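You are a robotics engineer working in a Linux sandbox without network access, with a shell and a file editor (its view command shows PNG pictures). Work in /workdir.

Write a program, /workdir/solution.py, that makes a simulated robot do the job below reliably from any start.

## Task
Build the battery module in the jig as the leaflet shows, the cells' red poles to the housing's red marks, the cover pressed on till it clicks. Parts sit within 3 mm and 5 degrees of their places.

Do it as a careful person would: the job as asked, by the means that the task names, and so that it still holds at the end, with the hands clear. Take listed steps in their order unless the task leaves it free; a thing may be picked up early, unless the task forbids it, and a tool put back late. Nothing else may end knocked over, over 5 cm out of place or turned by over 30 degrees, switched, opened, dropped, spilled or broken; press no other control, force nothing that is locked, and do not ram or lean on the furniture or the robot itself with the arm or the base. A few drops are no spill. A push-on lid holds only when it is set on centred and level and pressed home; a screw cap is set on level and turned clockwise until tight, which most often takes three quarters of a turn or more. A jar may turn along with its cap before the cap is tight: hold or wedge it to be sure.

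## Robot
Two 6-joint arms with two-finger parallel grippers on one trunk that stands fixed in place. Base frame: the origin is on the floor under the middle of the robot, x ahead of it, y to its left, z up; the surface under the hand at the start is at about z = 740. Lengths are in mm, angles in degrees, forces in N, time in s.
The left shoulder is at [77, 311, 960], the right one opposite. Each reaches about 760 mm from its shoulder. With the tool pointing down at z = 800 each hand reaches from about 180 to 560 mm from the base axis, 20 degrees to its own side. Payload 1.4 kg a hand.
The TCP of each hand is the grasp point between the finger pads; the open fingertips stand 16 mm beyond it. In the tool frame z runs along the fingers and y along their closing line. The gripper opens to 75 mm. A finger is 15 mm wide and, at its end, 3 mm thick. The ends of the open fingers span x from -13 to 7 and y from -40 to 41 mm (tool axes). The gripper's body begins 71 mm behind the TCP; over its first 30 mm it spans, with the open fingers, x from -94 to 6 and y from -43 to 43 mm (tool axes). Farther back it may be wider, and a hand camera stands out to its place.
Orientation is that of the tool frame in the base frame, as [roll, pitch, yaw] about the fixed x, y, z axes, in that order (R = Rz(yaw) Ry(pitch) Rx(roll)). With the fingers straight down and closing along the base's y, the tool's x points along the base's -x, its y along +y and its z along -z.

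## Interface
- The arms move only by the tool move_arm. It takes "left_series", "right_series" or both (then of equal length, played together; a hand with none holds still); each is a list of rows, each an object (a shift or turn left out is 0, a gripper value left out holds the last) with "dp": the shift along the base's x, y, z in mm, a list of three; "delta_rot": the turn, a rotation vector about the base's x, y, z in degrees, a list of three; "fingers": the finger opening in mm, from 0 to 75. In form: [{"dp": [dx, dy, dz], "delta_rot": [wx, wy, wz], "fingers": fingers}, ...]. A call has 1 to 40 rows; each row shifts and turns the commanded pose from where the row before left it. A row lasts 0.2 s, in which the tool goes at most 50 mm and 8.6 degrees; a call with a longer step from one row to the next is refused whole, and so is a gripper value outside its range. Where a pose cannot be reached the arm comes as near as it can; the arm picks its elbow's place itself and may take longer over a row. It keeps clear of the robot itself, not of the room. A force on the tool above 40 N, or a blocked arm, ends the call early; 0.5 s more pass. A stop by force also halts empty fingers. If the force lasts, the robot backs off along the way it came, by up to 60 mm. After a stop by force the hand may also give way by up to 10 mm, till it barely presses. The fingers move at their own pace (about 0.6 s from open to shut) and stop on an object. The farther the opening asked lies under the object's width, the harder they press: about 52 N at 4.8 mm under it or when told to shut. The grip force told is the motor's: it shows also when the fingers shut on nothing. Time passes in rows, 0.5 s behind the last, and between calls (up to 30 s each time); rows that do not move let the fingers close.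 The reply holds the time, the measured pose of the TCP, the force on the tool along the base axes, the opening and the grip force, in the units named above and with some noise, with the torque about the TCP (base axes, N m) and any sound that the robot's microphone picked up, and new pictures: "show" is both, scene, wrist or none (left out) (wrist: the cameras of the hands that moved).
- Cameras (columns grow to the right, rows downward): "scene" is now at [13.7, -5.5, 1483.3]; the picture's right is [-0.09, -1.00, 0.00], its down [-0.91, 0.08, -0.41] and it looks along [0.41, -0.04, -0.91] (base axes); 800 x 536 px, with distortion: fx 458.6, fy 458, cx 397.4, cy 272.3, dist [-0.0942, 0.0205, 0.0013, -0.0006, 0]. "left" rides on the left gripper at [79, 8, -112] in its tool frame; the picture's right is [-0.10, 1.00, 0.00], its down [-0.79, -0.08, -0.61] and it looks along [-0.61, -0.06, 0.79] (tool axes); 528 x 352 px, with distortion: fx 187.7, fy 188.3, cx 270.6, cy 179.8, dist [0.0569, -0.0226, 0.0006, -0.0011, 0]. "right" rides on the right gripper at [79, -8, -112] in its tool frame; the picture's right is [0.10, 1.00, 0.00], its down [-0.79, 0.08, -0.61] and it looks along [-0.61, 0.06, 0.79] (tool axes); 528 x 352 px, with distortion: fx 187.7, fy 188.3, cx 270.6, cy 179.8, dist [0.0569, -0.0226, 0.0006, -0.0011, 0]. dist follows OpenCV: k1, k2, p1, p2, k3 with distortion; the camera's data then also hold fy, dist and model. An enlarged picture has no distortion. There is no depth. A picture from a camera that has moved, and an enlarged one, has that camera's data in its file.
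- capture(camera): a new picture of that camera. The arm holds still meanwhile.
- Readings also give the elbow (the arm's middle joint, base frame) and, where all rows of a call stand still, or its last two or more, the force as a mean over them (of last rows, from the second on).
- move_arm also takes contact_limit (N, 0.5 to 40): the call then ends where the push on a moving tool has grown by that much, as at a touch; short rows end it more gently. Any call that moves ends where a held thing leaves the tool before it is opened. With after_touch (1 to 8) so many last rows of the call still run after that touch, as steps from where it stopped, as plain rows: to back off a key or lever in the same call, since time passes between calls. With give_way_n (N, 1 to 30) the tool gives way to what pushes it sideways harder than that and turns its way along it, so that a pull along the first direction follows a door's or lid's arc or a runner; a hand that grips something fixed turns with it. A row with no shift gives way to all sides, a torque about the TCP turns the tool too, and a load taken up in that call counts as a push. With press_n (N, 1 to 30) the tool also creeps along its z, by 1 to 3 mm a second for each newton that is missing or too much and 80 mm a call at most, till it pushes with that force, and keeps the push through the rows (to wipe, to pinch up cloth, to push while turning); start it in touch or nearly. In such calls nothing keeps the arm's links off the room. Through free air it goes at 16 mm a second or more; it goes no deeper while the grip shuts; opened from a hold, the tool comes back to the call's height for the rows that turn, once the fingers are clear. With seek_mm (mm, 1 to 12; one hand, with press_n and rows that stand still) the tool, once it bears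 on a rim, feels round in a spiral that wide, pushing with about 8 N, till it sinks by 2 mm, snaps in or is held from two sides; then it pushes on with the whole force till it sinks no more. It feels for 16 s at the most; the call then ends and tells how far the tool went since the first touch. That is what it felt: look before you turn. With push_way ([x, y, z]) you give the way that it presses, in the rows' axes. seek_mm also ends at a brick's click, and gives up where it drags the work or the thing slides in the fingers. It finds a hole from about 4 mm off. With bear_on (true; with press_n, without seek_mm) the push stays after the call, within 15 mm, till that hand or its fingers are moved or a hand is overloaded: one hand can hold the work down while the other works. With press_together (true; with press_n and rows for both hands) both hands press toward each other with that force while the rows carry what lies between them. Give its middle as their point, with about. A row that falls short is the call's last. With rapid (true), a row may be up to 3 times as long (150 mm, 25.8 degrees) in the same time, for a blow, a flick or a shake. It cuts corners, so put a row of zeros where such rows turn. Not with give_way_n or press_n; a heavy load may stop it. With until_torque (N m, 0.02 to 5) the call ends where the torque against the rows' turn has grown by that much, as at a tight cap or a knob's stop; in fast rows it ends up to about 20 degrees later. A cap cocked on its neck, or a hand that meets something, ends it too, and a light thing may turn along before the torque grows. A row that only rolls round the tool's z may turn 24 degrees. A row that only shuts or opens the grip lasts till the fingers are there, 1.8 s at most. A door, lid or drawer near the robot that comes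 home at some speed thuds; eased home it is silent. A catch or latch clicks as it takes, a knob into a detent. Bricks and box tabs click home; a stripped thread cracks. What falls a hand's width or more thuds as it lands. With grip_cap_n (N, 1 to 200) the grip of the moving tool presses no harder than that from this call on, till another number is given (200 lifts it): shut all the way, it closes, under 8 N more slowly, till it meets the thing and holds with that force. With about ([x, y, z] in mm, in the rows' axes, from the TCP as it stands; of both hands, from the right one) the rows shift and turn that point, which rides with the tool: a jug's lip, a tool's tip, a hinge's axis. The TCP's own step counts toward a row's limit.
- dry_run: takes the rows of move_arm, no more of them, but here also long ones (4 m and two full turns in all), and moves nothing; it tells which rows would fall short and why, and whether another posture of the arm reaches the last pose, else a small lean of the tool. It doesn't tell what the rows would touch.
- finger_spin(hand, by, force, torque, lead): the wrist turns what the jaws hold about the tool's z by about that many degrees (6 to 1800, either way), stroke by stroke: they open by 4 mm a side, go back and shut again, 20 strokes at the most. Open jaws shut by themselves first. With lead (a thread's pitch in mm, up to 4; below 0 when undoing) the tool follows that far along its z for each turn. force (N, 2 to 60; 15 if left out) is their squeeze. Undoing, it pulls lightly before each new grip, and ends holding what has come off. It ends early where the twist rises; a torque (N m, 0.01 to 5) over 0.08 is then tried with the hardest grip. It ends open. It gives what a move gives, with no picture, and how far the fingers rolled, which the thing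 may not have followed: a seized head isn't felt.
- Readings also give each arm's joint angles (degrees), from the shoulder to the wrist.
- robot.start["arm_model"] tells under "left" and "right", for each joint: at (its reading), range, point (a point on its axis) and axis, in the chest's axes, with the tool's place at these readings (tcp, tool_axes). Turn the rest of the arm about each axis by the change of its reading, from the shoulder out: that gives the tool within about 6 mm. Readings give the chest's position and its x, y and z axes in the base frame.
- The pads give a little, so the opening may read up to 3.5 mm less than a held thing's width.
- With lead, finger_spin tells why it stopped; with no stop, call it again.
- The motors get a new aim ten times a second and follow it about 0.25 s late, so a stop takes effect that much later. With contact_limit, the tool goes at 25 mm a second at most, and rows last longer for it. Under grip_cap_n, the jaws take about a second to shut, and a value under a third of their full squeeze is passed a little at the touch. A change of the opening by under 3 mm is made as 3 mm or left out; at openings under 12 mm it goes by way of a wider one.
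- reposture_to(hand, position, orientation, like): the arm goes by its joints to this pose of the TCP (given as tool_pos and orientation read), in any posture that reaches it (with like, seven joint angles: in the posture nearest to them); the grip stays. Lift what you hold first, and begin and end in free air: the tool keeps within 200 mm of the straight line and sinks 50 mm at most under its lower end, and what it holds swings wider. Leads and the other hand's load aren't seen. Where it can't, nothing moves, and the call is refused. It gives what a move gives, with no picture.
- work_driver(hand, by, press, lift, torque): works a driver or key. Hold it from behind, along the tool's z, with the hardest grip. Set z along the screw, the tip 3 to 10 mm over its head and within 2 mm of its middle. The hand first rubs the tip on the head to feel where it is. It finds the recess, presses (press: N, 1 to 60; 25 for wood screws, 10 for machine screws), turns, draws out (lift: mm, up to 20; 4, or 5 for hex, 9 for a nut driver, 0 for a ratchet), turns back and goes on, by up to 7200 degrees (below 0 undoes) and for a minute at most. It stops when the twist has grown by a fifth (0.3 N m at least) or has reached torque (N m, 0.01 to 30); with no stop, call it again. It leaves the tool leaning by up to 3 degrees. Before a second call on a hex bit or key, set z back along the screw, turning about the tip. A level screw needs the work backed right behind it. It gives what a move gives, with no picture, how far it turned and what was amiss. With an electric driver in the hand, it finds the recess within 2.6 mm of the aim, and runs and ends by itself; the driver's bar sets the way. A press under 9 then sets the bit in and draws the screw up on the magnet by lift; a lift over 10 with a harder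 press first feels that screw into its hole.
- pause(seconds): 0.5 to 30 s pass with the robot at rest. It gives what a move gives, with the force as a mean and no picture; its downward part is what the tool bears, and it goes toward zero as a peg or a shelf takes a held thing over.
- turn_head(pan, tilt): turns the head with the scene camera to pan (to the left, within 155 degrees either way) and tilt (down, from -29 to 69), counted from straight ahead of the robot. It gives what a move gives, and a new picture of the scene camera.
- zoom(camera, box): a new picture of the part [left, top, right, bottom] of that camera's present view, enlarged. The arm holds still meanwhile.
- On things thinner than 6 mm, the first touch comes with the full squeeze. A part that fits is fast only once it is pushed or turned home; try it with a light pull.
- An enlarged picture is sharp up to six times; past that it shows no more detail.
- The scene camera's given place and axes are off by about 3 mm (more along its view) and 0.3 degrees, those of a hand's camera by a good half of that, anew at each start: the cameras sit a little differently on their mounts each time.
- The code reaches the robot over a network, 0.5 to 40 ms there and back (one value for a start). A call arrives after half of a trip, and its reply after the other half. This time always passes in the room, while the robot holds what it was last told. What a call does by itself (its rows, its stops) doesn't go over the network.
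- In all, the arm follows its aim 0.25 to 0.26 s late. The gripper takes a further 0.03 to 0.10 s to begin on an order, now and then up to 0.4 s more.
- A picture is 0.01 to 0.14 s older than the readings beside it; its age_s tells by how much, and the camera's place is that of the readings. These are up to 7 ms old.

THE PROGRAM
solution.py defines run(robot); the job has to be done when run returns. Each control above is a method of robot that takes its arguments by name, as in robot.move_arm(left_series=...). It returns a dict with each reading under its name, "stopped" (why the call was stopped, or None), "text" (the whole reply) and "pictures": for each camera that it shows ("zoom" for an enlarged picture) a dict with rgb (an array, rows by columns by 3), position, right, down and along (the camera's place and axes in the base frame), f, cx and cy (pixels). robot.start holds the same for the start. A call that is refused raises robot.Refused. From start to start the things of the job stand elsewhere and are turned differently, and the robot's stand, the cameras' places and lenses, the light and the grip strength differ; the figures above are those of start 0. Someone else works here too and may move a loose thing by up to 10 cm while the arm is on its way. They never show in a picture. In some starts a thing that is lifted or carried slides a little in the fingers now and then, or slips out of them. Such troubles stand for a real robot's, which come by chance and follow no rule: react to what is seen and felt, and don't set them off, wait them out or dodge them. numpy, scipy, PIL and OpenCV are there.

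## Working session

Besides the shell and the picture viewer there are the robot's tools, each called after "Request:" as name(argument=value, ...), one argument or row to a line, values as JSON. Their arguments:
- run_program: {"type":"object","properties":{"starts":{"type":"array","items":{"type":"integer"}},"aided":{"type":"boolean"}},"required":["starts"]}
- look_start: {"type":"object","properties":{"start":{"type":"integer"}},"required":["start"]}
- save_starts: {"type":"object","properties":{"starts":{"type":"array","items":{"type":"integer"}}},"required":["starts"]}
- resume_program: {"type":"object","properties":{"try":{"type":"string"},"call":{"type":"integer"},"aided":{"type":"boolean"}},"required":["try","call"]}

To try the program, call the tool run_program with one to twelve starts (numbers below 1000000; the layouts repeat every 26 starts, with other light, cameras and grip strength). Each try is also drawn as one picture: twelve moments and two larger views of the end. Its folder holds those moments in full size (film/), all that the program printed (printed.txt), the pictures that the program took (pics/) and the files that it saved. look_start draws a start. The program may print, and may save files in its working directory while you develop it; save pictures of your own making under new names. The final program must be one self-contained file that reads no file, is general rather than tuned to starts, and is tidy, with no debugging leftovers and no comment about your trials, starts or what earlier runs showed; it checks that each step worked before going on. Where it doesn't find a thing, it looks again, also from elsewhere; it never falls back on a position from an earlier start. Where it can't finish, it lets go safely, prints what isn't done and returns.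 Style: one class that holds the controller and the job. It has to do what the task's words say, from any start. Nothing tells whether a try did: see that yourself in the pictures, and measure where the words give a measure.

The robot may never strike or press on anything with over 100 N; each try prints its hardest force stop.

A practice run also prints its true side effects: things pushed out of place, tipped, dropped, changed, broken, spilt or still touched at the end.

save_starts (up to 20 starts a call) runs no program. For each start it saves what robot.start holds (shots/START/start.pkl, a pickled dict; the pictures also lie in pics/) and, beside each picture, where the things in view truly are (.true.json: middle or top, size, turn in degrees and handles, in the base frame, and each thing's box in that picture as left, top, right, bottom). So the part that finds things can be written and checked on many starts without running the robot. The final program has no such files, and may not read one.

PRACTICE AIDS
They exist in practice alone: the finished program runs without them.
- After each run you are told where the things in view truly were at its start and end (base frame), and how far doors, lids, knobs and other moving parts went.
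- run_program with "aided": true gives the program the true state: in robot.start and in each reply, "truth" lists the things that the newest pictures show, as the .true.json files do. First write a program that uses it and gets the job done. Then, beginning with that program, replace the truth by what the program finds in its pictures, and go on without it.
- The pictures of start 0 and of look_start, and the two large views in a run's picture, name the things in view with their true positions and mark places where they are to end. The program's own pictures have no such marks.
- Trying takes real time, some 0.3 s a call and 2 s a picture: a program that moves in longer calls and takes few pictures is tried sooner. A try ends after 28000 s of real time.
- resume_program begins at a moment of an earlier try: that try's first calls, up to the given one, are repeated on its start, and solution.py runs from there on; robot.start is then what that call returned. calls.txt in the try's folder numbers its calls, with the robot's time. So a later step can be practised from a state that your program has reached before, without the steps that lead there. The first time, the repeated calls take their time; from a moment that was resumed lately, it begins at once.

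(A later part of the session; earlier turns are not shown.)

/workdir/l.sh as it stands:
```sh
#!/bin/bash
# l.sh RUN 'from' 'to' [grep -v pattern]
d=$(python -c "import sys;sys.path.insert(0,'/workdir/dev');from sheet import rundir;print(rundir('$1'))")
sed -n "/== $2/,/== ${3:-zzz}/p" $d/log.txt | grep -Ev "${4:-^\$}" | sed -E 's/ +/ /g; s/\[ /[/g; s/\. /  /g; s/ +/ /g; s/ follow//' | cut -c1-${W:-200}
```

Request:
run_program(
  starts=[38,40,41,42,43,44,45,52,53,54,55,56],
  aided=true,
)

```text
start 38: the program ran to its end; ended at 638 s after 582 calls; force stops 0; side effects: none; picture: runs/034_start38/film.png
truly, at the start (base frame, mm): prismatic cell middle [514.0, 306.0, 783.0], turned -124.0 degrees; prismatic cell middle [418.0, 182.0, 783.0], turned -115.0 degrees; prismatic cell middle [529.0, 207.0, 783.0], turned -63.0 degrees; prismatic cell middle [533.0, 78.0, 783.0], turned -70.0 degrees; cell separator middle [620.0, 231.0, 777.0], turned -90.0 degrees; cell separator middle [620.0, 184.0, 777.0], turned -90.0 degrees; cell separator middle [620.0, 139.0, 777.0], turned -90.0 degrees; pole frame middle [616.0, -198.0, 746.0], turned -71.0 degrees; sense board middle [529.0, -245.0, 762.0], turned -90.0 degrees; bus bar middle [482.0, -228.0, 757.0], turned -97.0 degrees; bus bar middle [486.0, -292.0, 757.0], turned -74.0 degrees; bus bar middle [482.0, -369.0, 757.0], turned -82.0 degrees; red terminal pillar middle [529.0, -330.0, 764.0], turned -90.0 degrees; black terminal pillar middle [529.0, -380.0, 764.0], turned -90.0 degrees; vented cover middle [675.0, -410.0, 777.0], turned -64.0 degrees; four-cell housing middle [515.0, -50.0, 799.0], turned -90.0 degrees
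truly, at the end (base frame, mm): prismatic cell middle [257.0, -53.0, 751.0], turned 16.0 degrees; prismatic cell middle [515.0, -91.0, 795.0], turned 90.0 degrees; prismatic cell middle [515.0, -37.0, 795.0], turned 90.0 degrees; prismatic cell middle [515.0, -10.0, 795.0], turned -90.0 degrees; cell separator middle [620.0, 231.0, 777.0], turned -90.0 degrees; cell separator middle [620.0, 184.0, 777.0], turned -90.0 degrees; cell separator middle [620.0, 139.0, 777.0], turned -90.0 degrees; pole frame middle [616.0, -198.0, 746.0], turned -71.0 degrees; sense board middle [529.0, -245.0, 762.0], turned -90.0 degrees; bus bar middle [482.0, -228.0, 757.0], turned -97.0 degrees; bus bar middle [486.0, -292.0, 757.0], turned -74.0 degrees; bus bar middle [482.0, -369.0, 757.0], turned -82.0 degrees; red terminal pillar middle [529.0, -330.0, 764.0], turned -90.0 degrees; black terminal pillar middle [529.0, -380.0, 764.0], turned -90.0 degrees; vented cover middle [675.0, -410.0, 777.0], turned -64.0 degrees
cell 3: the cell slipped out of the fingers
cell 3: the right arm fell short
cell 3: the right arm fell short
cell 3: the right arm fell short
cell 3: the right arm fell short
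cell 3: the right arm fell short
Not done: cell 3, separator 1, separator 2, separator 3, frame, board, bar 1, bar 3, bar 2, red pillar, black pillar, cover

start 40: the program ran to its end; ended at 1296 s after 1517 calls; force stops 0; side effects: none; picture: runs/034_start40/film.png
truly, at the start (base frame, mm): prismatic cell middle [496.0, 274.0, 783.0], turned -116.0 degrees; prismatic cell middle [434.0, 214.0, 783.0], turned -69.0 degrees; prismatic cell middle [426.0, 148.0, 783.0], turned -108.0 degrees; prismatic cell middle [397.0, -6.0, 783.0], turned -110.0 degrees; cell separator middle [620.0, 231.0, 777.0], turned -90.0 degrees; cell separator middle [620.0, 184.0, 777.0], turned -90.0 degrees; cell separator middle [620.0, 139.0, 777.0], turned -90.0 degrees; pole frame middle [632.0, -203.0, 746.0], turned -81.0 degrees; sense board middle [529.0, -245.0, 762.0], turned -90.0 degrees; bus bar middle [479.0, -236.0, 757.0], turned -96.0 degrees; bus bar middle [486.0, -309.0, 757.0], turned -68.0 degrees; bus bar middle [479.0, -367.0, 757.0], turned -90.0 degrees; red terminal pillar middle [529.0, -330.0, 764.0], turned -90.0 degrees; black terminal pillar middle [529.0, -380.0, 764.0], turned -90.0 degrees; vented cover middle [617.0, -403.0, 777.0], turned -91.0 degrees
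truly, at the end (base frame, mm): prismatic cell middle [516.0, -37.0, 795.0], turned 90.0 degrees; prismatic cell middle [516.0, -91.0, 795.0], turned 90.0 degrees; prismatic cell middle [516.0, -9.0, 795.0], turned -90.0 degrees; pole frame middle [516.0, -51.0, 830.0], turned 90.0 degrees; sense board middle [516.0, -51.0, 834.0], turned -90.0 degrees; bus bar middle [533.0, -23.0, 836.0], turned -90.0 degrees; bus bar middle [533.0, -78.0, 836.0], turned -90.0 degrees; bus bar middle [499.0, -49.0, 836.0], turned -89.0 degrees; red terminal pillar middle [498.0, -9.0, 844.0], turned 8.0 degrees; black terminal pillar middle [498.0, -91.0, 844.0], turned 8.0 degrees; vented cover middle [515.0, -50.0, 829.0], turned -90.0 degrees
The module is built and its cover has clicked.

start 41: the program ran to its end; ended at 1351 s after 1543 calls; force stops 0; side effects: none; picture: runs/034_start41/film.png
truly, at the start (base frame, mm): prismatic cell middle [462.0, 278.0, 783.0], turned -61.0 degrees; prismatic cell middle [506.0, 205.0, 783.0], turned -92.0 degrees; prismatic cell middle [414.0, 52.0, 783.0], turned -121.0 degrees; prismatic cell middle [512.0, 108.0, 783.0], turned -105.0 degrees; cell separator middle [620.0, 231.0, 777.0], turned -90.0 degrees; cell separator middle [620.0, 184.0, 777.0], turned -90.0 degrees; cell separator middle [620.0, 139.0, 777.0], turned -90.0 degrees; pole frame middle [648.0, -217.0, 746.0], turned -68.0 degrees; sense board middle [529.0, -245.0, 762.0], turned -90.0 degrees; bus bar middle [495.0, -233.0, 757.0], turned -91.0 degrees; bus bar middle [487.0, -302.0, 757.0], turned -73.0 degrees; bus bar middle [479.0, -368.0, 757.0], turned -84.0 degrees; red terminal pillar middle [529.0, -330.0, 764.0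], turned -90.0 degrees; black terminal pillar middle [529.0, -380.0, 764.0], turned -90.0 degrees; vented cover middle [627.0, -388.0, 777.0], turned -107.0 degrees; four-cell housing middle [515.0, -50.0, 799.0], turned -90.0 degrees
truly, at the end (base frame, mm): prismatic cell middle [516.0, -64.0, 795.0], turned -90.0 degrees; prismatic cell middle [516.0, -37.0, 795.0], turned 91.0 degrees; prismatic cell middle [516.0, -10.0, 795.0], turned -90.0 degrees; prismatic cell middle [516.0, -91.0, 795.0], turned 90.0 degrees; cell separator middle [516.0, -78.0, 793.0], turned -90.0 degrees; cell separator middle [515.0, -50.0, 793.0], turned -90.0 degrees; cell separator middle [515.0, -23.0, 793.0], turned -90.0 degrees; pole frame middle [516.0, -50.0, 830.0], turned -90.0 degrees; sense board middle [516.0, -51.0, 834.0], turned -90.0 degrees; bus bar middle [533.0, -23.0, 836.0], turned -89.0 degrees; bus bar middle [533.0, -78.0, 836.0], turned -90.0 degrees; bus bar middle [500.0, -50.0, 836.0], turned -90.0 degrees; red terminal pillar middle [499.0, -10.0, 844.0], turned 8.0 degrees; black terminal pillar middle [499.0, -91.0, 844.0], turned 13.0 degrees; vented cover middle [515.0, -50.0, 829.0], turned -90.0 degrees
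The module is built and its cover has clicked.

start 42: the program ran to its end; ended at 1294 s after 1548 calls; force stops 0; side effects: none; picture: runs/034_start42/film.png
truly, at the start (base frame, mm): prismatic cell middle [362.0, 272.0, 783.0], turned -118.0 degrees; prismatic cell middle [486.0, 235.0, 783.0], turned -61.0 degrees; prismatic cell middle [421.0, 92.0, 783.0], turned -84.0 degrees; prismatic cell middle [406.0, 32.0, 783.0], turned -94.0 degrees; cell separator middle [620.0, 231.0, 777.0], turned -90.0 degrees; cell separator middle [620.0, 184.0, 777.0], turned -90.0 degrees; cell separator middle [620.0, 139.0, 777.0], turned -90.0 degrees; pole frame middle [639.0, -204.0, 746.0], turned -65.0 degrees; sense board middle [529.0, -245.0, 762.0], turned -90.0 degrees; bus bar middle [490.0, -219.0, 757.0], turned -97.0 degrees; bus bar middle [491.0, -281.0, 757.0], turned -82.0 degrees; bus bar middle [478.0, -360.0, 757.0], turned -89.0 degrees; red terminal pillar middle [529.0, -330.0, 764.0], turned -90.0 degrees; black terminal pillar middle [529.0, -380.0, 764.0], turned -90.0 degrees; vented cover middle [704.0, -401.0, 777.0], turned -80.0 degrees
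truly, at the end (base frame, mm): prismatic cell middle [516.0, -63.0, 795.0], turned -90.0 degrees; prismatic cell middle [516.0, -37.0, 795.0], turned 90.0 degrees; prismatic cell middle [516.0, -91.0, 795.0], turned 90.0 degrees; prismatic cell middle [515.0, -10.0, 795.0], turned -90.0 degrees; pole frame middle [515.0, -51.0, 830.0], turned -90.0 degrees; sense board middle [516.0, -51.0, 834.0], turned -90.0 degrees; bus bar middle [532.0, -24.0, 836.0], turned -88.0 degrees; bus bar middle [532.0, -77.0, 836.0], turned -90.0 degrees; bus bar middle [499.0, -50.0, 836.0], turned -90.0 degrees; red terminal pillar middle [497.0, -10.0, 844.0], turned 10.0 degrees; black terminal pillar middle [499.0, -91.0, 844.0], turned 8.0 degrees; vented cover middle [515.0, -50.0, 829.0], turned -90.0 degrees
The module is built and its cover has clicked.

start 43: the program ran to its end; ended at 1280 s after 1480 calls; force stops 0; side effects: none; picture: runs/034_start43/film.png
truly, at the start (base frame, mm): prismatic cell middle [428.0, 265.0, 783.0], turned -86.0 degrees; prismatic cell middle [387.0, 199.0, 783.0], turned -127.0 degrees; prismatic cell middle [461.0, 204.0, 783.0], turned -112.0 degrees; prismatic cell middle [493.0, 112.0, 783.0], turned -100.0 degrees; cell separator middle [620.0, 231.0, 777.0], turned -90.0 degrees; cell separator middle [620.0, 184.0, 777.0], turned -90.0 degrees; cell separator middle [620.0, 139.0, 777.0], turned -90.0 degrees; pole frame middle [621.0, -265.0, 746.0], turned -92.0 degrees; sense board middle [529.0, -245.0, 762.0], turned -90.0 degrees; bus bar middle [489.0, -227.0, 757.0], turned -94.0 degrees; bus bar middle [493.0, -295.0, 757.0], turned -97.0 degrees; bus bar middle [493.0, -369.0, 757.0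], turned -92.0 degrees; red terminal pillar middle [529.0, -330.0, 764.0], turned -90.0 degrees; black terminal pillar middle [529.0, -380.0, 764.0], turned -90.0 degrees; vented cover middle [631.0, -421.0, 777.0], turned -102.0 degrees
truly, at the end (base frame, mm): prismatic cell middle [516.0, -64.0, 795.0], turned -90.0 degrees; prismatic cell middle [516.0, -91.0, 795.0], turned 90.0 degrees; prismatic cell middle [516.0, -37.0, 795.0], turned 90.0 degrees; prismatic cell middle [516.0, -10.0, 795.0], turned -90.0 degrees; pole frame middle [516.0, -51.0, 830.0], turned 90.0 degrees; sense board middle [515.0, -51.0, 834.0], turned -90.0 degrees; bus bar middle [534.0, -23.0, 836.0], turned -90.0 degrees; bus bar middle [533.0, -77.0, 836.0], turned -92.0 degrees; bus bar middle [499.0, -50.0, 836.0], turned -89.0 degrees; red terminal pillar middle [499.0, -9.0, 844.0], turned 10.0 degrees; black terminal pillar middle [499.0, -90.0, 844.0], turned 9.0 degrees; vented cover middle [515.0, -50.0, 829.0], turned -90.0 degrees
The module is built and its cover has clicked.

start 44: the program ran to its end; ended at 1495 s after 1633 calls; force stops 0; side effects: none; picture: runs/034_start44/film.png
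truly, at the start (base frame, mm): prismatic cell middle [431.0, 325.0, 783.0], turned -61.0 degrees; prismatic cell middle [427.0, 245.0, 783.0], turned -91.0 degrees; prismatic cell middle [448.0, 162.0, 783.0], turned -79.0 degrees; prismatic cell middle [419.0, 67.0, 783.0], turned -62.0 degrees; cell separator middle [620.0, 231.0, 777.0], turned -90.0 degrees; cell separator middle [620.0, 184.0, 777.0], turned -90.0 degrees; cell separator middle [620.0, 139.0, 777.0], turned -90.0 degrees; pole frame middle [644.0, -208.0, 746.0], turned -95.0 degrees; sense board middle [529.0, -245.0, 762.0], turned -90.0 degrees; bus bar middle [481.0, -228.0, 757.0], turned -88.0 degrees; bus bar middle [483.0, -302.0, 757.0], turned -101.0 degrees; bus bar middle [494.0, -373.0, 757.0], turned -94.0 degrees; red terminal pillar middle [529.0, -330.0, 764.0], turned -90.0 degrees; black terminal pillar middle [529.0, -380.0, 764.0], turned -90.0 degrees; vented cover middle [651.0, -382.0, 777.0], turned -106.0 degrees; four-cell housing middle [515.0, -50.0, 799.0], turned -90.0 degrees
truly, at the end (base frame, mm): prismatic cell middle [516.0, -64.0, 795.0], turned -90.0 degrees; prismatic cell middle [516.0, -37.0, 795.0], turned 90.0 degrees; prismatic cell middle [515.0, -91.0, 795.0], turned 90.0 degrees; prismatic cell middle [516.0, -10.0, 795.0], turned -90.0 degrees; cell separator middle [516.0, -78.0, 793.0], turned -91.0 degrees; cell separator middle [515.0, -50.0, 793.0], turned -90.0 degrees; cell separator middle [515.0, -24.0, 793.0], turned -89.0 degrees; pole frame middle [516.0, -51.0, 830.0], turned -90.0 degrees; sense board middle [516.0, -51.0, 834.0], turned -90.0 degrees; bus bar middle [533.0, -23.0, 836.0], turned -91.0 degrees; bus bar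 middle [532.0, -78.0, 836.0], turned -91.0 degrees; bus bar middle [500.0, -50.0, 836.0], turned -90.0 degrees; red terminal pillar middle [499.0, -11.0, 844.0], turned 12.0 degrees; black terminal pillar middle [499.0, -91.0, 844.0], turned 13.0 degrees; vented cover middle [515.0, -50.0, 829.0], turned -90.0 degrees
The module is built and its cover has clicked.

start 45: the program ran to its end; ended at 1335 s after 1501 calls; force stops 1, the hardest at 40 N; side effects: none; picture: runs/034_start45/film.png
truly, at the start (base frame, mm): prismatic cell middle [504.0, 286.0, 783.0], turned -87.0 degrees; prismatic cell middle [466.0, 214.0, 783.0], turned -100.0 degrees; prismatic cell middle [396.0, 130.0, 783.0], turned -83.0 degrees; prismatic cell middle [463.0, 81.0, 783.0], turned -80.0 degrees; cell separator middle [620.0, 231.0, 777.0], turned -90.0 degrees; cell separator middle [620.0, 184.0, 777.0], turned -90.0 degrees; cell separator middle [620.0, 139.0, 777.0], turned -90.0 degrees; pole frame middle [644.0, -139.0, 746.0], turned -107.0 degrees; sense board middle [529.0, -245.0, 762.0], turned -90.0 degrees; bus bar middle [481.0, -225.0, 757.0], turned -91.0 degrees; bus bar middle [489.0, -310.0, 757.0], turned -93.0 degrees; bus bar middle [479.0, -367.0, 757.0], turned -90.0 degrees; red terminal pillar middle [529.0, -330.0, 764.0], turned -90.0 degrees; black terminal pillar middle [529.0, -380.0, 764.0], turned -90.0 degrees; vented cover middle [621.0, -385.0, 777.0], turned -120.0 degrees
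truly, at the end (base frame, mm): prismatic cell middle [516.0, -37.0, 795.0], turned 90.0 degrees; prismatic cell middle [516.0, -91.0, 795.0], turned 90.0 degrees; prismatic cell middle [516.0, -10.0, 795.0], turned -90.0 degrees; pole frame middle [516.0, -51.0, 830.0], turned -90.0 degrees; sense board middle [516.0, -51.0, 834.0], turned -90.0 degrees; bus bar middle [534.0, -23.0, 836.0], turned -90.0 degrees; bus bar middle [534.0, -78.0, 836.0], turned -90.0 degrees; bus bar middle [499.0, -50.0, 836.0], turned -89.0 degrees; red terminal pillar middle [500.0, -10.0, 844.0], turned 10.0 degrees; black terminal pillar middle [499.0, -91.0, 844.0], turned 15.0 degrees; vented cover middle [515.0, -50.0, 829.0], turned -90.0 degrees
frame: the right arm stopped in row 1 (right hand): the force on the tool passed its limit at 40 N (the readings are from after the stop); the commanded pose is now the measured one
The module is built and its cover has clicked.

start 52: the program ran to its end; ended at 1315 s after 1584 calls; force stops 0; side effects: none; picture: runs/034_start52/film.png
truly, at the start (base frame, mm): prismatic cell middle [519.0, 278.0, 783.0], turned -116.0 degrees; prismatic cell middle [395.0, 202.0, 783.0], turned -117.0 degrees; prismatic cell middle [371.0, 62.0, 783.0], turned -69.0 degrees; prismatic cell middle [461.0, 120.0, 783.0], turned -109.0 degrees; cell separator middle [620.0, 231.0, 777.0], turned -90.0 degrees; cell separator middle [620.0, 184.0, 777.0], turned -90.0 degrees; cell separator middle [620.0, 139.0, 777.0], turned -90.0 degrees; pole frame middle [630.0, -196.0, 746.0], turned -92.0 degrees; sense board middle [529.0, -245.0, 762.0], turned -90.0 degrees; bus bar middle [490.0, -237.0, 757.0], turned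 -91.0 degrees; bus bar middle [479.0, -295.0, 757.0], turned -90.0 degrees; bus bar middle [482.0, -361.0, 757.0], turned -93.0 degrees; red terminal pillar middle [529.0, -330.0, 764.0], turned -90.0 degrees; black terminal pillar middle [529.0, -380.0, 764.0], turned -90.0 degrees; vented cover middle [693.0, -406.0, 777.0], turned -74.0 degrees
truly, at the end (base frame, mm): prismatic cell middle [516.0, -37.0, 795.0], turned 90.0 degrees; prismatic cell middle [516.0, -10.0, 795.0], turned -90.0 degrees; prismatic cell middle [515.0, -90.0, 795.0], turned 90.0 degrees; pole frame middle [516.0, -50.0, 830.0], turned -90.0 degrees; sense board middle [516.0, -50.0, 834.0], turned -90.0 degrees; bus bar middle [533.0, -24.0, 836.0], turned -90.0 degrees; bus bar middle [532.0, -76.0, 836.0], turned -94.0 degrees; bus bar middle [499.0, -50.0, 836.0], turned -90.0 degrees; red terminal pillar middle [499.0, -10.0, 844.0], turned 13.0 degrees; black terminal pillar middle [498.0, -91.0, 844.0], turned 13.0 degrees; vented cover middle [515.0, -50.0, 829.0], turned -90.0 degrees
The module is built and its cover has clicked.

start 53: the program ran to its end; ended at 1304 s after 1536 calls; force stops 0; side effects: none; picture: runs/034_start53/film.png
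truly, at the start (base frame, mm): prismatic cell middle [392.0, 166.0, 783.0], turned -67.0 degrees; prismatic cell middle [470.0, 215.0, 783.0], turned -82.0 degrees; prismatic cell middle [501.0, 146.0, 783.0], turned -83.0 degrees; prismatic cell middle [390.0, 14.0, 783.0], turned -122.0 degrees; cell separator middle [620.0, 231.0, 777.0], turned -90.0 degrees; cell separator middle [620.0, 184.0, 777.0], turned -90.0 degrees; cell separator middle [620.0, 139.0, 777.0], turned -90.0 degrees; pole frame middle [625.0, -158.0, 746.0], turned -93.0 degrees; sense board middle [529.0, -245.0, 762.0], turned -90.0 degrees; bus bar middle [495.0, -229.0, 757.0], turned -98.0 degrees; bus bar middle [479.0, -295.0, 757.0], turned -90.0 degrees; bus bar middle [489.0, -361.0, 757.0], turned -109.0 degrees; red terminal pillar middle [529.0, -330.0, 764.0], turned -90.0 degrees; black terminal pillar middle [529.0, -380.0, 764.0], turned -90.0 degrees; vented cover middle [753.0, -309.0, 777.0], turned -65.0 degrees
truly, at the end (base frame, mm): prismatic cell middle [516.0, -90.0, 795.0], turned 90.0 degrees; prismatic cell middle [516.0, -64.0, 795.0], turned -90.0 degrees; prismatic cell middle [516.0, -37.0, 795.0], turned 90.0 degrees; prismatic cell middle [516.0, -9.0, 795.0], turned -90.0 degrees; pole frame middle [516.0, -51.0, 830.0], turned -90.0 degrees; sense board middle [516.0, -51.0, 834.0], turned -90.0 degrees; bus bar middle [533.0, -23.0, 836.0], turned -89.0 degrees; bus bar middle [534.0, -78.0, 836.0], turned -90.0 degrees; bus bar middle [499.0, -50.0, 836.0], turned -89.0 degrees; red terminal pillar middle [498.0, -10.0, 844.0], turned -12.0 degrees; black terminal pillar middle [499.0, -91.0, 844.0], turned 14.0 degrees; vented cover middle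 [515.0, -50.0, 829.0], turned -90.0 degrees
bar 2: a bar is no longer where it was seen
The module is built and its cover has clicked.

start 54: the program ran to its end; ended at 1432 s after 1594 calls; force stops 0; side effects: none; picture: runs/034_start54/film.png
truly, at the start (base frame, mm): prismatic cell middle [487.0, 331.0, 783.0], turned -64.0 degrees; prismatic cell middle [497.0, 231.0, 783.0], turned -109.0 degrees; prismatic cell middle [409.0, 177.0, 783.0], turned -66.0 degrees; prismatic cell middle [533.0, 121.0, 783.0], turned -96.0 degrees; cell separator middle [620.0, 231.0, 777.0], turned -90.0 degrees; cell separator middle [620.0, 184.0, 777.0], turned -90.0 degrees; cell separator middle [620.0, 139.0, 777.0], turned -90.0 degrees; pole frame middle [626.0, -174.0, 746.0], turned -100.0 degrees; sense board middle [529.0, -245.0, 762.0], turned -90.0 degrees; bus bar middle [487.0, -235.0, 757.0], turned -93.0 degrees; bus bar middle [481.0, -300.0, 757.0], turned -91.0 degrees; bus bar middle [493.0, -364.0, 757.0], turned -82.0 degrees; red terminal pillar middle [529.0, -330.0, 764.0], turned -90.0 degrees; black terminal pillar middle [529.0, -380.0, 764.0], turned -90.0 degrees; vented cover middle [713.0, -345.0, 777.0], turned -85.0 degrees
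truly, at the end (base frame, mm): prismatic cell middle [516.0, -63.0, 795.0], turned -90.0 degrees; prismatic cell middle [516.0, -37.0, 795.0], turned 90.0 degrees; prismatic cell middle [516.0, -9.0, 795.0], turned -90.0 degrees; prismatic cell middle [516.0, -90.0, 795.0], turned 90.0 degrees; pole frame middle [516.0, -51.0, 830.0], turned -90.0 degrees; sense board middle [516.0, -51.0, 834.0], turned -90.0 degrees; bus bar middle [533.0, -22.0, 836.0], turned -89.0 degrees; bus bar middle [533.0, -77.0, 836.0], turned -90.0 degrees; bus bar middle [500.0, -50.0, 836.0], turned -90.0 degrees; red terminal pillar middle [499.0, -9.0, 844.0], turned -1.0 degrees; black terminal pillar middle [499.0, -91.0, 844.0], turned 13.0 degrees; vented cover middle [515.0, -50.0, 829.0], turned -90.0 degrees
The module is built and its cover has clicked.

start 55: the program ran to its end; ended at 1326 s after 1511 calls; force stops 0; side effects: none; picture: runs/034_start55/film.png
truly, at the start (base frame, mm): prismatic cell middle [398.0, 251.0, 783.0], turned -103.0 degrees; prismatic cell middle [515.0, 261.0, 783.0], turned -90.0 degrees; prismatic cell middle [470.0, 163.0, 783.0], turned -91.0 degrees; prismatic cell middle [524.0, 98.0, 783.0], turned -112.0 degrees; cell separator middle [620.0, 231.0, 777.0], turned -90.0 degrees; cell separator middle [620.0, 184.0, 777.0], turned -90.0 degrees; cell separator middle [620.0, 139.0, 777.0], turned -90.0 degrees; pole frame middle [640.0, -271.0, 746.0], turned -74.0 degrees; sense board middle [529.0, -245.0, 762.0], turned -90.0 degrees; bus bar middle [485.0, -223.0, 757.0], turned -95.0 degrees; bus bar middle [491.0, -297.0, 757.0], turned -80.0 degrees; bus bar middle [490.0, -358.0, 757.0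], turned -99.0 degrees; red terminal pillar middle [529.0, -330.0, 764.0], turned -90.0 degrees; black terminal pillar middle [529.0, -380.0, 764.0], turned -90.0 degrees; vented cover middle [655.0, -429.0, 777.0], turned -72.0 degrees
truly, at the end (base frame, mm): prismatic cell middle [516.0, -37.0, 795.0], turned 90.0 degrees; prismatic cell middle [516.0, -91.0, 795.0], turned 90.0 degrees; prismatic cell middle [516.0, -10.0, 795.0], turned -90.0 degrees; pole frame middle [516.0, -51.0, 830.0], turned 90.0 degrees; sense board middle [516.0, -51.0, 834.0], turned -90.0 degrees; bus bar middle [534.0, -23.0, 836.0], turned -90.0 degrees; bus bar middle [533.0, -77.0, 836.0], turned -91.0 degrees; bus bar middle [499.0, -50.0, 836.0], turned -90.0 degrees; red terminal pillar middle [499.0, -9.0, 844.0], turned 7.0 degrees; black terminal pillar middle [499.0, -90.0, 844.0], turned 12.0 degrees; vented cover middle [515.0, -50.0, 829.0], turned -90.0 degrees
The module is built and its cover has clicked.

start 56: the program ran to its end; ended at 757 s after 893 calls; force stops 0; side effects: none; picture: runs/034_start56/film.png
truly, at the start (base frame, mm): prismatic cell middle [383.0, 286.0, 783.0], turned -89.0 degrees; prismatic cell middle [482.0, 205.0, 783.0], turned -85.0 degrees; prismatic cell middle [373.0, 133.0, 783.0], turned -104.0 degrees; prismatic cell middle [504.0, 135.0, 783.0], turned -94.0 degrees; cell separator middle [620.0, 231.0, 777.0], turned -90.0 degrees; cell separator middle [620.0, 184.0, 777.0], turned -90.0 degrees; cell separator middle [620.0, 139.0, 777.0], turned -90.0 degrees; pole frame middle [665.0, -217.0, 746.0], turned -57.0 degrees; sense board middle [529.0, -245.0, 762.0], turned -90.0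 degrees; bus bar middle [496.0, -221.0, 757.0], turned -84.0 degrees; bus bar middle [490.0, -296.0, 757.0], turned -93.0 degrees; bus bar middle [494.0, -359.0, 757.0], turned -101.0 degrees; red terminal pillar middle [529.0, -330.0, 764.0], turned -90.0 degrees; black terminal pillar middle [529.0, -380.0, 764.0], turned -90.0 degrees; vented cover middle [667.0, -377.0, 777.0], turned -78.0 degrees
truly, at the end (base frame, mm): prismatic cell middle [516.0, -36.0, 795.0], turned 90.0 degrees; prismatic cell middle [516.0, -90.0, 795.0], turned 90.0 degrees; prismatic cell middle [516.0, -9.0, 795.0], turned -90.0 degrees; prismatic cell middle [516.0, -63.0, 795.0], turned -90.0 degrees; cell separator middle [515.0, -50.0, 793.0], turned -89.0 degrees; cell separator middle [515.0, -23.0, 793.0], turned -90.0 degrees; cell separator middle [789.0, 174.0, 742.0], turned 95.0 degrees; pole frame middle [665.0, -217.0, 746.0], turned -57.0 degrees; sense board middle [529.0, -245.0, 762.0], turned -90.0 degrees; bus bar middle [496.0, -221.0, 757.0], turned -84.0 degrees; bus bar middle [490.0, -296.0, 757.0], turned -93.0 degrees; bus bar middle [494.0, -359.0, 757.0], turned -101.0 degrees; red terminal pillar middle [529.0, -330.0, 764.0], turned -90.0 degrees; black terminal pillar middle [529.0, -380.0, 764.0], turned -90.0 degrees; vented cover middle [667.0, -377.0, 777.0], turned -78.0 degrees
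cell 4: the cell slipped out of the fingers
separator 3: no separator is in sight and within reach
separator 3: no separator is in sight and within reach
separator 3: no separator is in sight and within reach
separator 3: no separator is in sight and within reach
separator 3: no separator is in sight and within reach
separator 3: no separator is in sight and within reach
Not done: separator 3, frame, board, bar 1, bar 3, bar 2, red pillar, black pillar, cover
```

```bash
cd /workdir; W=330 ./l.sh 34_38 'cell 3' 'zzz' 'has [^c]|has cover|examine|approach|lower|#[0-9]+ d[345]' | grep -v nudge | sed -n 1,36p
```

```text
== cell 3 call 456 t 816
 #142 choose [506.7 300.2 740.1 0 -0 -34.7] left merit 14.6 q [-0.3 43.1 72.8 51.7 8.5 -34.1] FERRY [356.6 -54.8 740 0 0 -30 ] 0.7s
 c457 travel r 40 [251.4 -461.9 918.7] F [-3.6 2.7 -2.2] w 74.6 0.0 
 c458 travel r 1 [250.3 -461.8 918.6] F [-3 3 -0.8] w 74.6 0.0 
 c459 travel l 16 [508.6 311.1 874.9] F [-1 0.4 2.3] w 41.6 0.1 
 #143 d14 full:0.91/165 sepa:0.58/39 cell:0.98/192 | tool[-1.5 1.8 -0.4 -0.1 -0.1 0.2] part[1 -0.7 -0.4 -0 0 0.1] T[-6 -6 -1 -1 0.] 
 c468 set_fingers pick l 2 [511.7 306.7 798.2] F [-8.2 0 1.7] w 21.6 59.8 
 c469 glide l 6 [510.4 305.7 816.6] F [0.2 0.9 -5.4] w 21.6 60.0 
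 #147 d8 cell*:0.84/89 | tool[0.1 1.6 -2.6 -0.3 0.1 -0.3] T[-6 -5 0 -1 0.] 
 c471 travel l 30 [359.8 -47.7 825.6] F [-0.4 -0.4 2.2] w 0.0 46.3 stopped in row 30 (left hand): the held thing left the tool; the commanded pose is now the measured one stopped in row 30 (left hand): the held thing left the tool; the commanded pose is now the measured one
cell 3: the cell slipped out of the fingers
 c472 draw_back l 1 [360 -48.2 825.8] F [0.1 0.2 -0.1] w 0.0 45.7 
 c473 set_fingers draw_back l 2 [359.5 -47.3 825.3] F [2 -2.6 0.1] w 6.1 0.1 
 c474 draw_back l 6 [360.2 -49 842.6] F [-0.4 0.3 -3.3] w 6.1 0.0 
 c475 glide l 3 [360.7 -49.2 857.9] F [0.3 0.5 -4.5] w 60.5 0.0 
 c476 travel l 26 [244 476 918.] F [-3.8 -4.5 -2.1] w 75.0 0.0 
 #148 stock 16 pictures
 has cell [291 -64.1 750.9 63 -76.8 -77.1] cell:0.88/126 T[-8 -3 0 -170 90.]
 #149 choose [291 -64.1 750.9 63 -76.8 -77.1] right merit 13.4 q [70.2 25.6 122 24.2 -43.8 77.5] FERRY [356.4 -99.8 740 -0 -0 -150 ] 19.8s
cell 3: the right arm fell short
 c494 draw_back r 1 [242.7 -46 846.2] F [-0.4 -1.6 3.4] w 74.6 0.0 
 c495 set_fingers draw_back r 2 [242.7 -46 846.2] F [0 -0.4 2 ] w 74.6 0.0 
 c496 draw_back r 6 [244.8 -43.4 864 ] F [0 0.5 -4 ] w 74.6 0.2 
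 c497 glide r 3 [247.4 -40.3 881.7] F [-0.5 0.5 -4 ] w 74.6 0.0 
 c498 travel r 21 [250.5 -462.7 918.8] F [-3 3 -2.1] w 74.6 0.1 
 #150 stock 15 pictures
 has cell [291 -64 751 63.4 -76.6 -77.4] cell:0.92/127 T[-8 -3 0 156 90.]
 #151 choose [291 -64 751 63.4 -76.6 -77.4] right merit 13.4 q [70.2 25.3 122.5 23.4 -43.7 77.4] FERRY [356.4 -99.8 740 -0 -0 -150 ] 20.3s
cell 3: the right arm fell short
 c515 draw_back r 1 [247 -47.6 847.5] F [-1.3 -1.3 2.2] w 74.6 0.1 
 c516 set_fingers draw_back r 2 [247 -47.6 847.5] F [0.2 -2.6 2.7] w 74.6 0.0 
 c517 draw_back r 6 [247.7 -44.9 865.6] F [0.3 0.2 -3.9] w 74.6 0.2 
 c518 glide r 3 [250.3 -41.5 882.9] F [0.1 0.8 -2.4] w 74.6 0.0 
 c519 travel r 21 [251.3 -463.5 920.3] F [-3.4 3.2 -2.5] w 74.6 0.0 
 #152 stock 15 pictures
 has cell [291.1 -64 750.9 63.5 -76.7 -77.4] cell:0.89/128 T[-8 -3 0 157 90.]
```

```bash
cd /workdir && grep -nE "^==|slipped|stock|has (sep|cell)|choose|no separator" runs/034_start56/log.txt | sed -E 's/ +/ /g' | cut -c1-170 | head -60
```

```text
4:== cell 1 call 6 t 6
24: #1 stock 37 pictures
27: has cell [381.3 281.2 740. -0. -0. 0.6] cell:0.95/92 T[-2. -5. -0. -0. 0.]
28: has cell [372.2 127.7 740. -0. -0. -14.8] cell:0.94/84 T[-1. -5. -0. -1. 0.]
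29: has cell [481.4 199.8 740. -0. -0. 5.1] cell:0.97/115 T[-1. -5. -0. 0. 0.]
30: has cell [502.7 130. 740. -0. -0. -4.7] cell:0.94/101 T[-1. -5. -0. -1. 0.]
33: has separator [618.7 134.5 748. -0. -0. 0.1] T[-1. -5. -0. 0. 2.]
34: has separator [618.6 179.5 748. -0. -0. 0.1] T[-1. -5. -0. 0. 2.]
35: has separator [618.6 224.5 748. -0. -0. 0.1] T[-1. -7. -0. 0. 2.]
44: #2 choose [372.2 127.7 740. -0. -0. -14.8] right merit 14.2 q [ 50.8 43.8 74.4 28.3 14.1 -20.2] 0.0s
140:== cell 4 call 132 t 274
141: #33 choose [502.4 131. 740.1 -0. -0. -5.2] left merit 14.7 q [21. 48.2 63.7 53.6 -4. 15.4] FERRY [364.2 -54.6 740. 0. 0. 30. ] 0.6s
159:cell 4: the cell slipped out of the fingers
171: #39 stock 28 pictures
174: has cell [381.3 281.1 740. -0. -0. 0.4] cell:0.94/93 T[-2. -5. -1. -1. 0.]
177: has separator [618.1 179.3 748. 2. 0. 0.1] sepa:0.78/50 T[-2. -6. -0. 0. 2.]
178: has separator [618.3 224.3 748. -2.1 -0. 0.1] sepa:0.72/49 T[-2. -6. -0. 0. 2.]
187: has cell [476.9 210.1 740. -0. -0. 19.8] cell:0.83/124 T[-1. -5. -1. -0. 0.]
188: has cell [541.4 129. 751.6 -85.9 -31.4 30.9] cell:0.91/112 T[ -2. -5. 1. 133. 90.]
189: has separator [758.8 165.2 742.7 67.8 74.8 72.7] sepa:0.86/55 T[-1. -6. -0. 85. 90.]
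190: #40 choose [476.9 210.1 740. -0. -0. 19.8] left merit 14.7 q [12.5 39. 80.1 48.1 -7.9 31.3] FERRY [364.4 -54.9 740. 0. 0. 30. ] 0.7s
238: #55 choose [364.4 -53.2 740. 0. 0. 30.1] right merit 14.4 q [36.6 34.5 84. 62.6 -9.9 96.6] 0.0s
326:== cell 2 call 305 t 579
327: #83 choose [380.7 281.4 740. -0.1 -0.1 0.8] left merit 14.5 q [ 2.5 23. 105.9 50.1 15. -86.5] FERRY [ 364.3 -100.6 740. 0. 0. 60. ] 0.8s
377: #98 choose [ 365.2 -100.9 740. -0. -0. 60.3] right merit 14.3 q [ 38.6 24.9 100.9 44. -24. 66.1] 0.0s
474:== cell 3 call 442 t 807
475: #129 choose [540.6 128.5 751.6 -86. -30.8 30.4] left merit 13.2 q [ 9.1 39.8 99.9 3.5 27.8 -32.4] FERRY [364.3 -55.7 740. 0. 0. -60. ] 19.6s
542: #148 stock 18 pictures
547: has separator [618.1 179.2 748. 1.9 0. 0.1] sepa:0.78/50 T[-2. -6. -0. 0. 2.]
548: has separator [618.1 224.1 748. -2.1 0. 0.1] sepa:0.74/49 T[-2. -6. -0. 0. 2.]
557: has cell [368.8 -55.4 740. -0. -0. -60.6] cell:0.96/106 T[-1. -5. -0. -1. 0.]
558: has separator [756.6 165.2 742.6 65.9 73.1 72.7] sepa:0.59/55 T[-4. -6. 1. 29. 90.]
559: #149 choose [368.8 -55.4 740. -0. -0. -60.6] right merit 14.9 q [38.8 27.6 96.7 36. -3.2 8.8] 0.0s
667:== separator 1 call 622 t 1150
668: #184 choose [618.1 179.2 748. 1.9 0. 0.1] left merit 14.1 q [ 15.2 48.3 70.3 20.8 -11.5 10.3] 0.0s
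775:== separator 2 call 720 t 1342
776: #218 choose [617.4 224. 747.9 -2.2 -0. 0.2] left merit 14.3 q [ 8.3 45.6 75.5 17. -4.1 7.8] 0.0s
884:== separator 3 call 818 t 1524
885:separator 3: no separator is in sight and within reach
893: #253 stock 14 pictures
898: has separator [513.6 -28.5 764.3 -0.1 -0.1 -1. ] sepa:0.85/35 T[-1. -5. 0. -1. 0.]
899: has separator [513.9 -55.6 764.4 -0.2 -0. 0.7] sepa:0.60/39 T[-1. -6. 0. -0. 0.]
908: has separator [756.7 165.4 742.6 -71.9 64.9 -66.8] sepa:0.59/55 T[-4. -6. 1. 22. 90.]
909:separator 3: no separator is in sight and within reach
912: #254 stock 14 pictures
917: has separator [513.6 -28.5 764.3 -0.1 -0.1 -1. ] sepa:0.85/35 T[-1. -5. 0. -1. 0.]
918: has separator [513.9 -55.6 764.4 -0.2 -0. 0.7] sepa:0.60/39 T[-1. -6. 0. -0. 0.]
927: has separator [756.4 165.3 742.9 -71.9 64.9 -66.7] sepa:0.59/55 T[-4. -6. 1. 21. 90.]
928:separator 3: no separator is in sight and within reach
931: #255 stock 14 pictures
936: has separator [513.6 -28.5 764.3 -0.1 -0.1 -1. ] sepa:0.85/35 T[-1. -5. 0. -1. 0.]
937: has separator [513.9 -55.6 764.4 -0.2 -0. 0.7] sepa:0.60/39 T[-1. -6. 0. -0. 0.]
946: has separator [756.4 165.3 742.8 -71.9 64.9 -66.7] sepa:0.59/55 T[-4. -6. 1. 21. 90.]
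947:separator 3: no separator is in sight and within reach
950: #256 stock 14 pictures
955: has separator [513.6 -28.5 764.3 -0.1 -0.1 -1. ] sepa:0.85/35 T[-1. -5. 0. -1. 0.]
956: has separator [513.9 -55.6 764.4 -0.2 -0. 0.7] sepa:0.60/39 T[-1. -6. 0. -0. 0.]
965: has separator [756.7 165.4 742.6 -71.9 64.9 -66.8] sepa:0.59/55 T[-4. -6. 1. 22. 90.]
966:separator 3: no separator is in sight and within reach
969: #257 stock 14 pictures
```

```bash
cd /workdir && sed -n 140,171p runs/034_start56/log.txt | sed -E 's/ +/ /g' | cut -c1-260; sed -n '146,152p' runs/034_start56/calls.txt | cut -c1-400; sed -n '493,494p' runs/034_start38/calls.txt | cut -c1-300; ls runs/034_start56/pics | sed -n '95,112p' | tr '\n' ' '
```

```text
== cell 4 call 132 t 274
 #33 choose [502.4 131. 740.1 -0. -0. -5.2] left merit 14.7 q [21. 48.2 63.7 53.6 -4. 15.4] FERRY [364.2 -54.6 740. 0. 0. 30. ] 0.6s
 c133 follow travel r 31 [ 245.4 -460.2 923.6] F [-2.6 3.7 -1.6] w 74.6 0.1 
 c134 follow travel l 22 [497.9 131.9 873.6] F [-0.4 0.3 2.1] w 42.0 0.0 
 #34 d14 full:0.94/156 hous:0.87/26 cell:0.95/140 full:0.90/202 sepa:0.77/22 sepa:0.74/38 cell:0.97/204 | tool[-1.4 2. -3.2 0.4 2.9 1.2] part[ 0.5 -1.2 -0.1 0. 0. 0.5] T[-1. -5. -0. -1. 0.] 
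 approach [ 2.5 -3.8 -71.9 -0. -2.7 -1.1] [0. 0. 0.]
 c137 follow nudge l 8 [498.6 129.5 845.8] F [ 8.1 -4. -0.1] w 42.0 0.0 
 #35 d4 full:0.67/54 cell:0.94/62 full:0.94/142 sepa:0.80/16 sepa:0.69/25 cell:0.97/143 | tool[-0.4 -0.8 -2. 0.1 0.2 0.1] T[-1. -6. -0. -1. 0.] 
 approach [ 2. -0.9 -41.8 0.1 -0.6 -0.7] [-1.2 0.5 -4.9]
 c139 follow nudge l 13 [502.1 126.9 814.2] F [0.1 0.5 2.8] w 42.0 0.0 
 #36 d4 full:0.54/50 hous:0.81/17 cell:0.95/74 full:0.89/78 sepa:0.85/23 sepa:0.76/29 cell:0.83/140 | tool[ 0.4 0.8 1.4 -0.1 -0.3 -0. ] T[-1. -5. -0. -0. 0.] 
 approach [ -1.8 1. -11.6 0.1 0.9 -0.1] [ 2. -1.9 5.2]
 c141 follow nudge l 4 [502.3 127.4 804.1] F [0.1 0.5 2.4] w 42.0 0.1 
 #37 d4 full:0.48/48 hous:0.84/21 cell:0.93/65 full:0.90/64 sepa:0.85/22 sepa:0.81/22 cell:0.81/131 | T[-1. -5. -0. -1. 0.] 
 approach [-2.1 1.1 -1.3 0.1 1.1 -0. ] [ 2.7 -1.7 6.1]
 c143 set_fingers pick l 2 [501.7 127.9 802.8] F [ 5.1 -2.4 3.7] w 21.6 55.7 
 c144 follow glide l 7 [504.4 126.7 826.2] F [ 1.2 0. -6. ] w 21.6 54.3 
 #38 d8 full:0.85/64 hous:0.84/27 cell:0.95/79 full:0.81/85 sepa:0.78/36 cell*:0.85/85 | tool[-0.6 0. -2.7 0.1 0.1 0.2] part[-1.4 0.1 -1.5 -0.2 -0.3 -0.3] T[-1. -6. 0. 1. 0.] 
 c146 follow travel l 27 [507.9 124.3 919.3] F [ 0.6 -0.6 -0.9] w 0.0 38.5 stopped in row 6 (left hand): the held thing left the tool; the commanded pose is now the measured one stopped in row 6 (left hand): the held thing left the tool; the commanded pose is 
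cell 4: the cell slipped out of the fingers
 c147 follow draw_back l 1 [507.9 124.3 919.3] F [ 1. 0. -0.7] w 0.0 39.1 
 c148 set_fingers draw_back l 2 [508.2 124.5 919.6] F [-4.2 2. -1.8] w 6.0 0.1 
 c149 follow draw_back l 6 [510.6 123.7 941.3] F [-8.7 3.8 -3.1] w 6.0 0.1 
 c150 follow glide l 3 [513.9 122.9 962.6] F [-7.6 3.4 -2.8] w 60.1 0.0 
 c151 follow travel l 25 [242.1 468.9 923.8] F [-2.1 -2.4 -1.3] w 75.0 0.0 
 examine cell scene [519. 139.] cell:0.88/116 0.73 [541.6 129. 751.4 -86. -31.3 30.9] 2.5s
 examine cell scene [499. 168.] cell:0.90/114 0.74 [541.5 129. 751.5 -85.9 -31.4 30.8] 2.3s
 examine cell scene [463. 205.] cell:0.83/124 0.69 [476.9 210.1 740. -0. -0. 19.8] 0.8s
 examine cell scene [543. 172.] cell:0.88/117 0.72 [541.1 128.9 752.1 -86.1 -31.3 31. ] 2.6s
 examine cell scene [476. 137.] cell:0.91/112 0.75 [541.4 129. 751.6 -85.9 -31.4 30.9] 2.4s
 examine separator scene [770. 164.] sepa:0.86/55 0.85 [758.8 165.2 742.7 67.8 74.8 72.7] 1.5s
 #39 stock 28 pictures
146 108.4 s move_arm
147 109.1 s move_arm
148 110.2 s move_arm
149 112.0 s move_arm
150 113.1 s move_arm
151 118.7 s move_arm
152 118.7 s zoom
493 469.8 s move_arm
494 470.5 s move_arm
057_zoom.json 057_zoom.png 059_zoom.json 059_zoom.png 061_zoom.json 061_zoom.png 065_zoom.json 065_zoom.png 067_zoom.json 067_zoom.png 068_zoom.json 068_zoom.png 071_zoom.json 071_zoom.png 072_zoom.json 072_zoom.png 074_zoom.json 074_zoom.png 
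```

```bash
cd /workdir && for f in runs/*/log.txt; do case $f in *032_*) continue;; esac; grep -m2 -B1 "slipped out" $f | grep -E "^ +c[0-9]" | sed -E 's/ +/ /g; s/F \[[^]]*\]//; s/; the commanded.*//; s/follow //; s/\((left|right) hand\): the held thing//' | cut -c1-130 | sed "s|^|${f:5:11} |"; done; grep -B1 -m1 "fell short" runs/034_start38/log.txt | head -1 | cut -c1-700;  grep -B12 -m1 "fell short" runs/034_start38/log.txt | sed -E 's/ +/ /g' | cut -c1-200 | head -11
```

```text
023_start11  c168 travel r 37 [339. -44.8 923.6]  w 0.0 41.0 stopped in row 5  left the tool
023_start3/  c49 travel r 17 [516.8 84.2 909.2]  w 0.0 35.5 stopped in row 6  left the tool
029_start5/  c142 travel r 15 [369. -6.2 906.5]  w 0.0 42.0 stopped in row 4  left the tool
030_start0/  c75 travel r 18 [374.6 53.3 902.3]  w 0.0 40.2 stopped in row 5  left the tool
030_start0/  c391 travel r 33 [368.3 -3. 934.3]  w 0.0 39.8 stopped in row 6  left the tool
030_start4/  c322 glide r 6 [364. -85. 835.1]  w 45.6 11.2 
031_start15  c90 travel r 17 [399.3 48.7 938.6]  w 0.0 45.5 stopped in row 6  left the tool
031_start32  c294 travel l 38 [426.1 250.1 929.7]  w 0.0 44.6 stopped in row 6  left the tool
034_start38  c471 travel l 30 [359.8 -47.7 825.6]  w 0.0 46.3 stopped in row 30  left the tool
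034_start56  c146 travel l 27 [507.9 124.3 919.3]  w 0.0 38.5 stopped in row 6  left the tool
     c493 follow travel r 25 [242.4 -46.5 846.2] F [-0.4  0.1  1.9] w 74.6 0.1  right hand out of reach, approached as far as the arm can: row 24 (row 24: the arm would meet the robot's body; short by 17.0 mm and 0.0 degrees)
 has separator [611.7 223.1 747.8 -1.5 -0. -0.2] sepa:0.69/50 T[-8. -7. -0. -0. 2.]
 has cover [ 662.9 -412.7 739. 0.1 0. 25.5] cove:0.88/490 T[-12. -3. -1. -0. 0.]
 has frame [ 605.7 -202.1 739.5 0. 0. 19.1] fram:0.86/247 T[-10. -4. -1. 0. 0.]
 has bar [ 470.9 -371.6 747.9 0. 0. 8.1] bar:0.90/78 T[-11. -3. -0. 0. 0.]
 has bar [ 475.8 -294.6 747.9 0. -0. 15.8] bar:0.92/82 T[-10. -3. -0. -0. 0.]
 has bar [ 472.2 -231.9 747.9 0. -0. -7.2] bar:0.88/80 T[-10. -4. -0. -0. 0.]
 has red pillar [ 517.7 -332.9 748. -0. -0. -3.2] red:0.93/53 T[-11. -3. 1. -3. 0.]
 has black pillar [ 517.4 -382.5 748. -0. -0. 4. ] blac:0.93/50 T[-12. -2. 1. 4. 0.]
 has board [ 518.8 -248.9 754.9 0. 0. -0.2] boar:0.97/146 T[-10. -4. -0. -0. 0.]
 has cell [291. -64.1 750.9 63. -76.8 -77.1] cell:0.88/126 T[ -8. -3. 0. -170. 90.]
 #149 choose [291. -64.1 750.9 63. -76.8 -77.1] right merit 13.4 q [ 70.2 25.6 122. 24.2 -43.8 77.5] FERRY [ 356.4 -99.8 740. -0. -0. -150. ] 19.8s
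```

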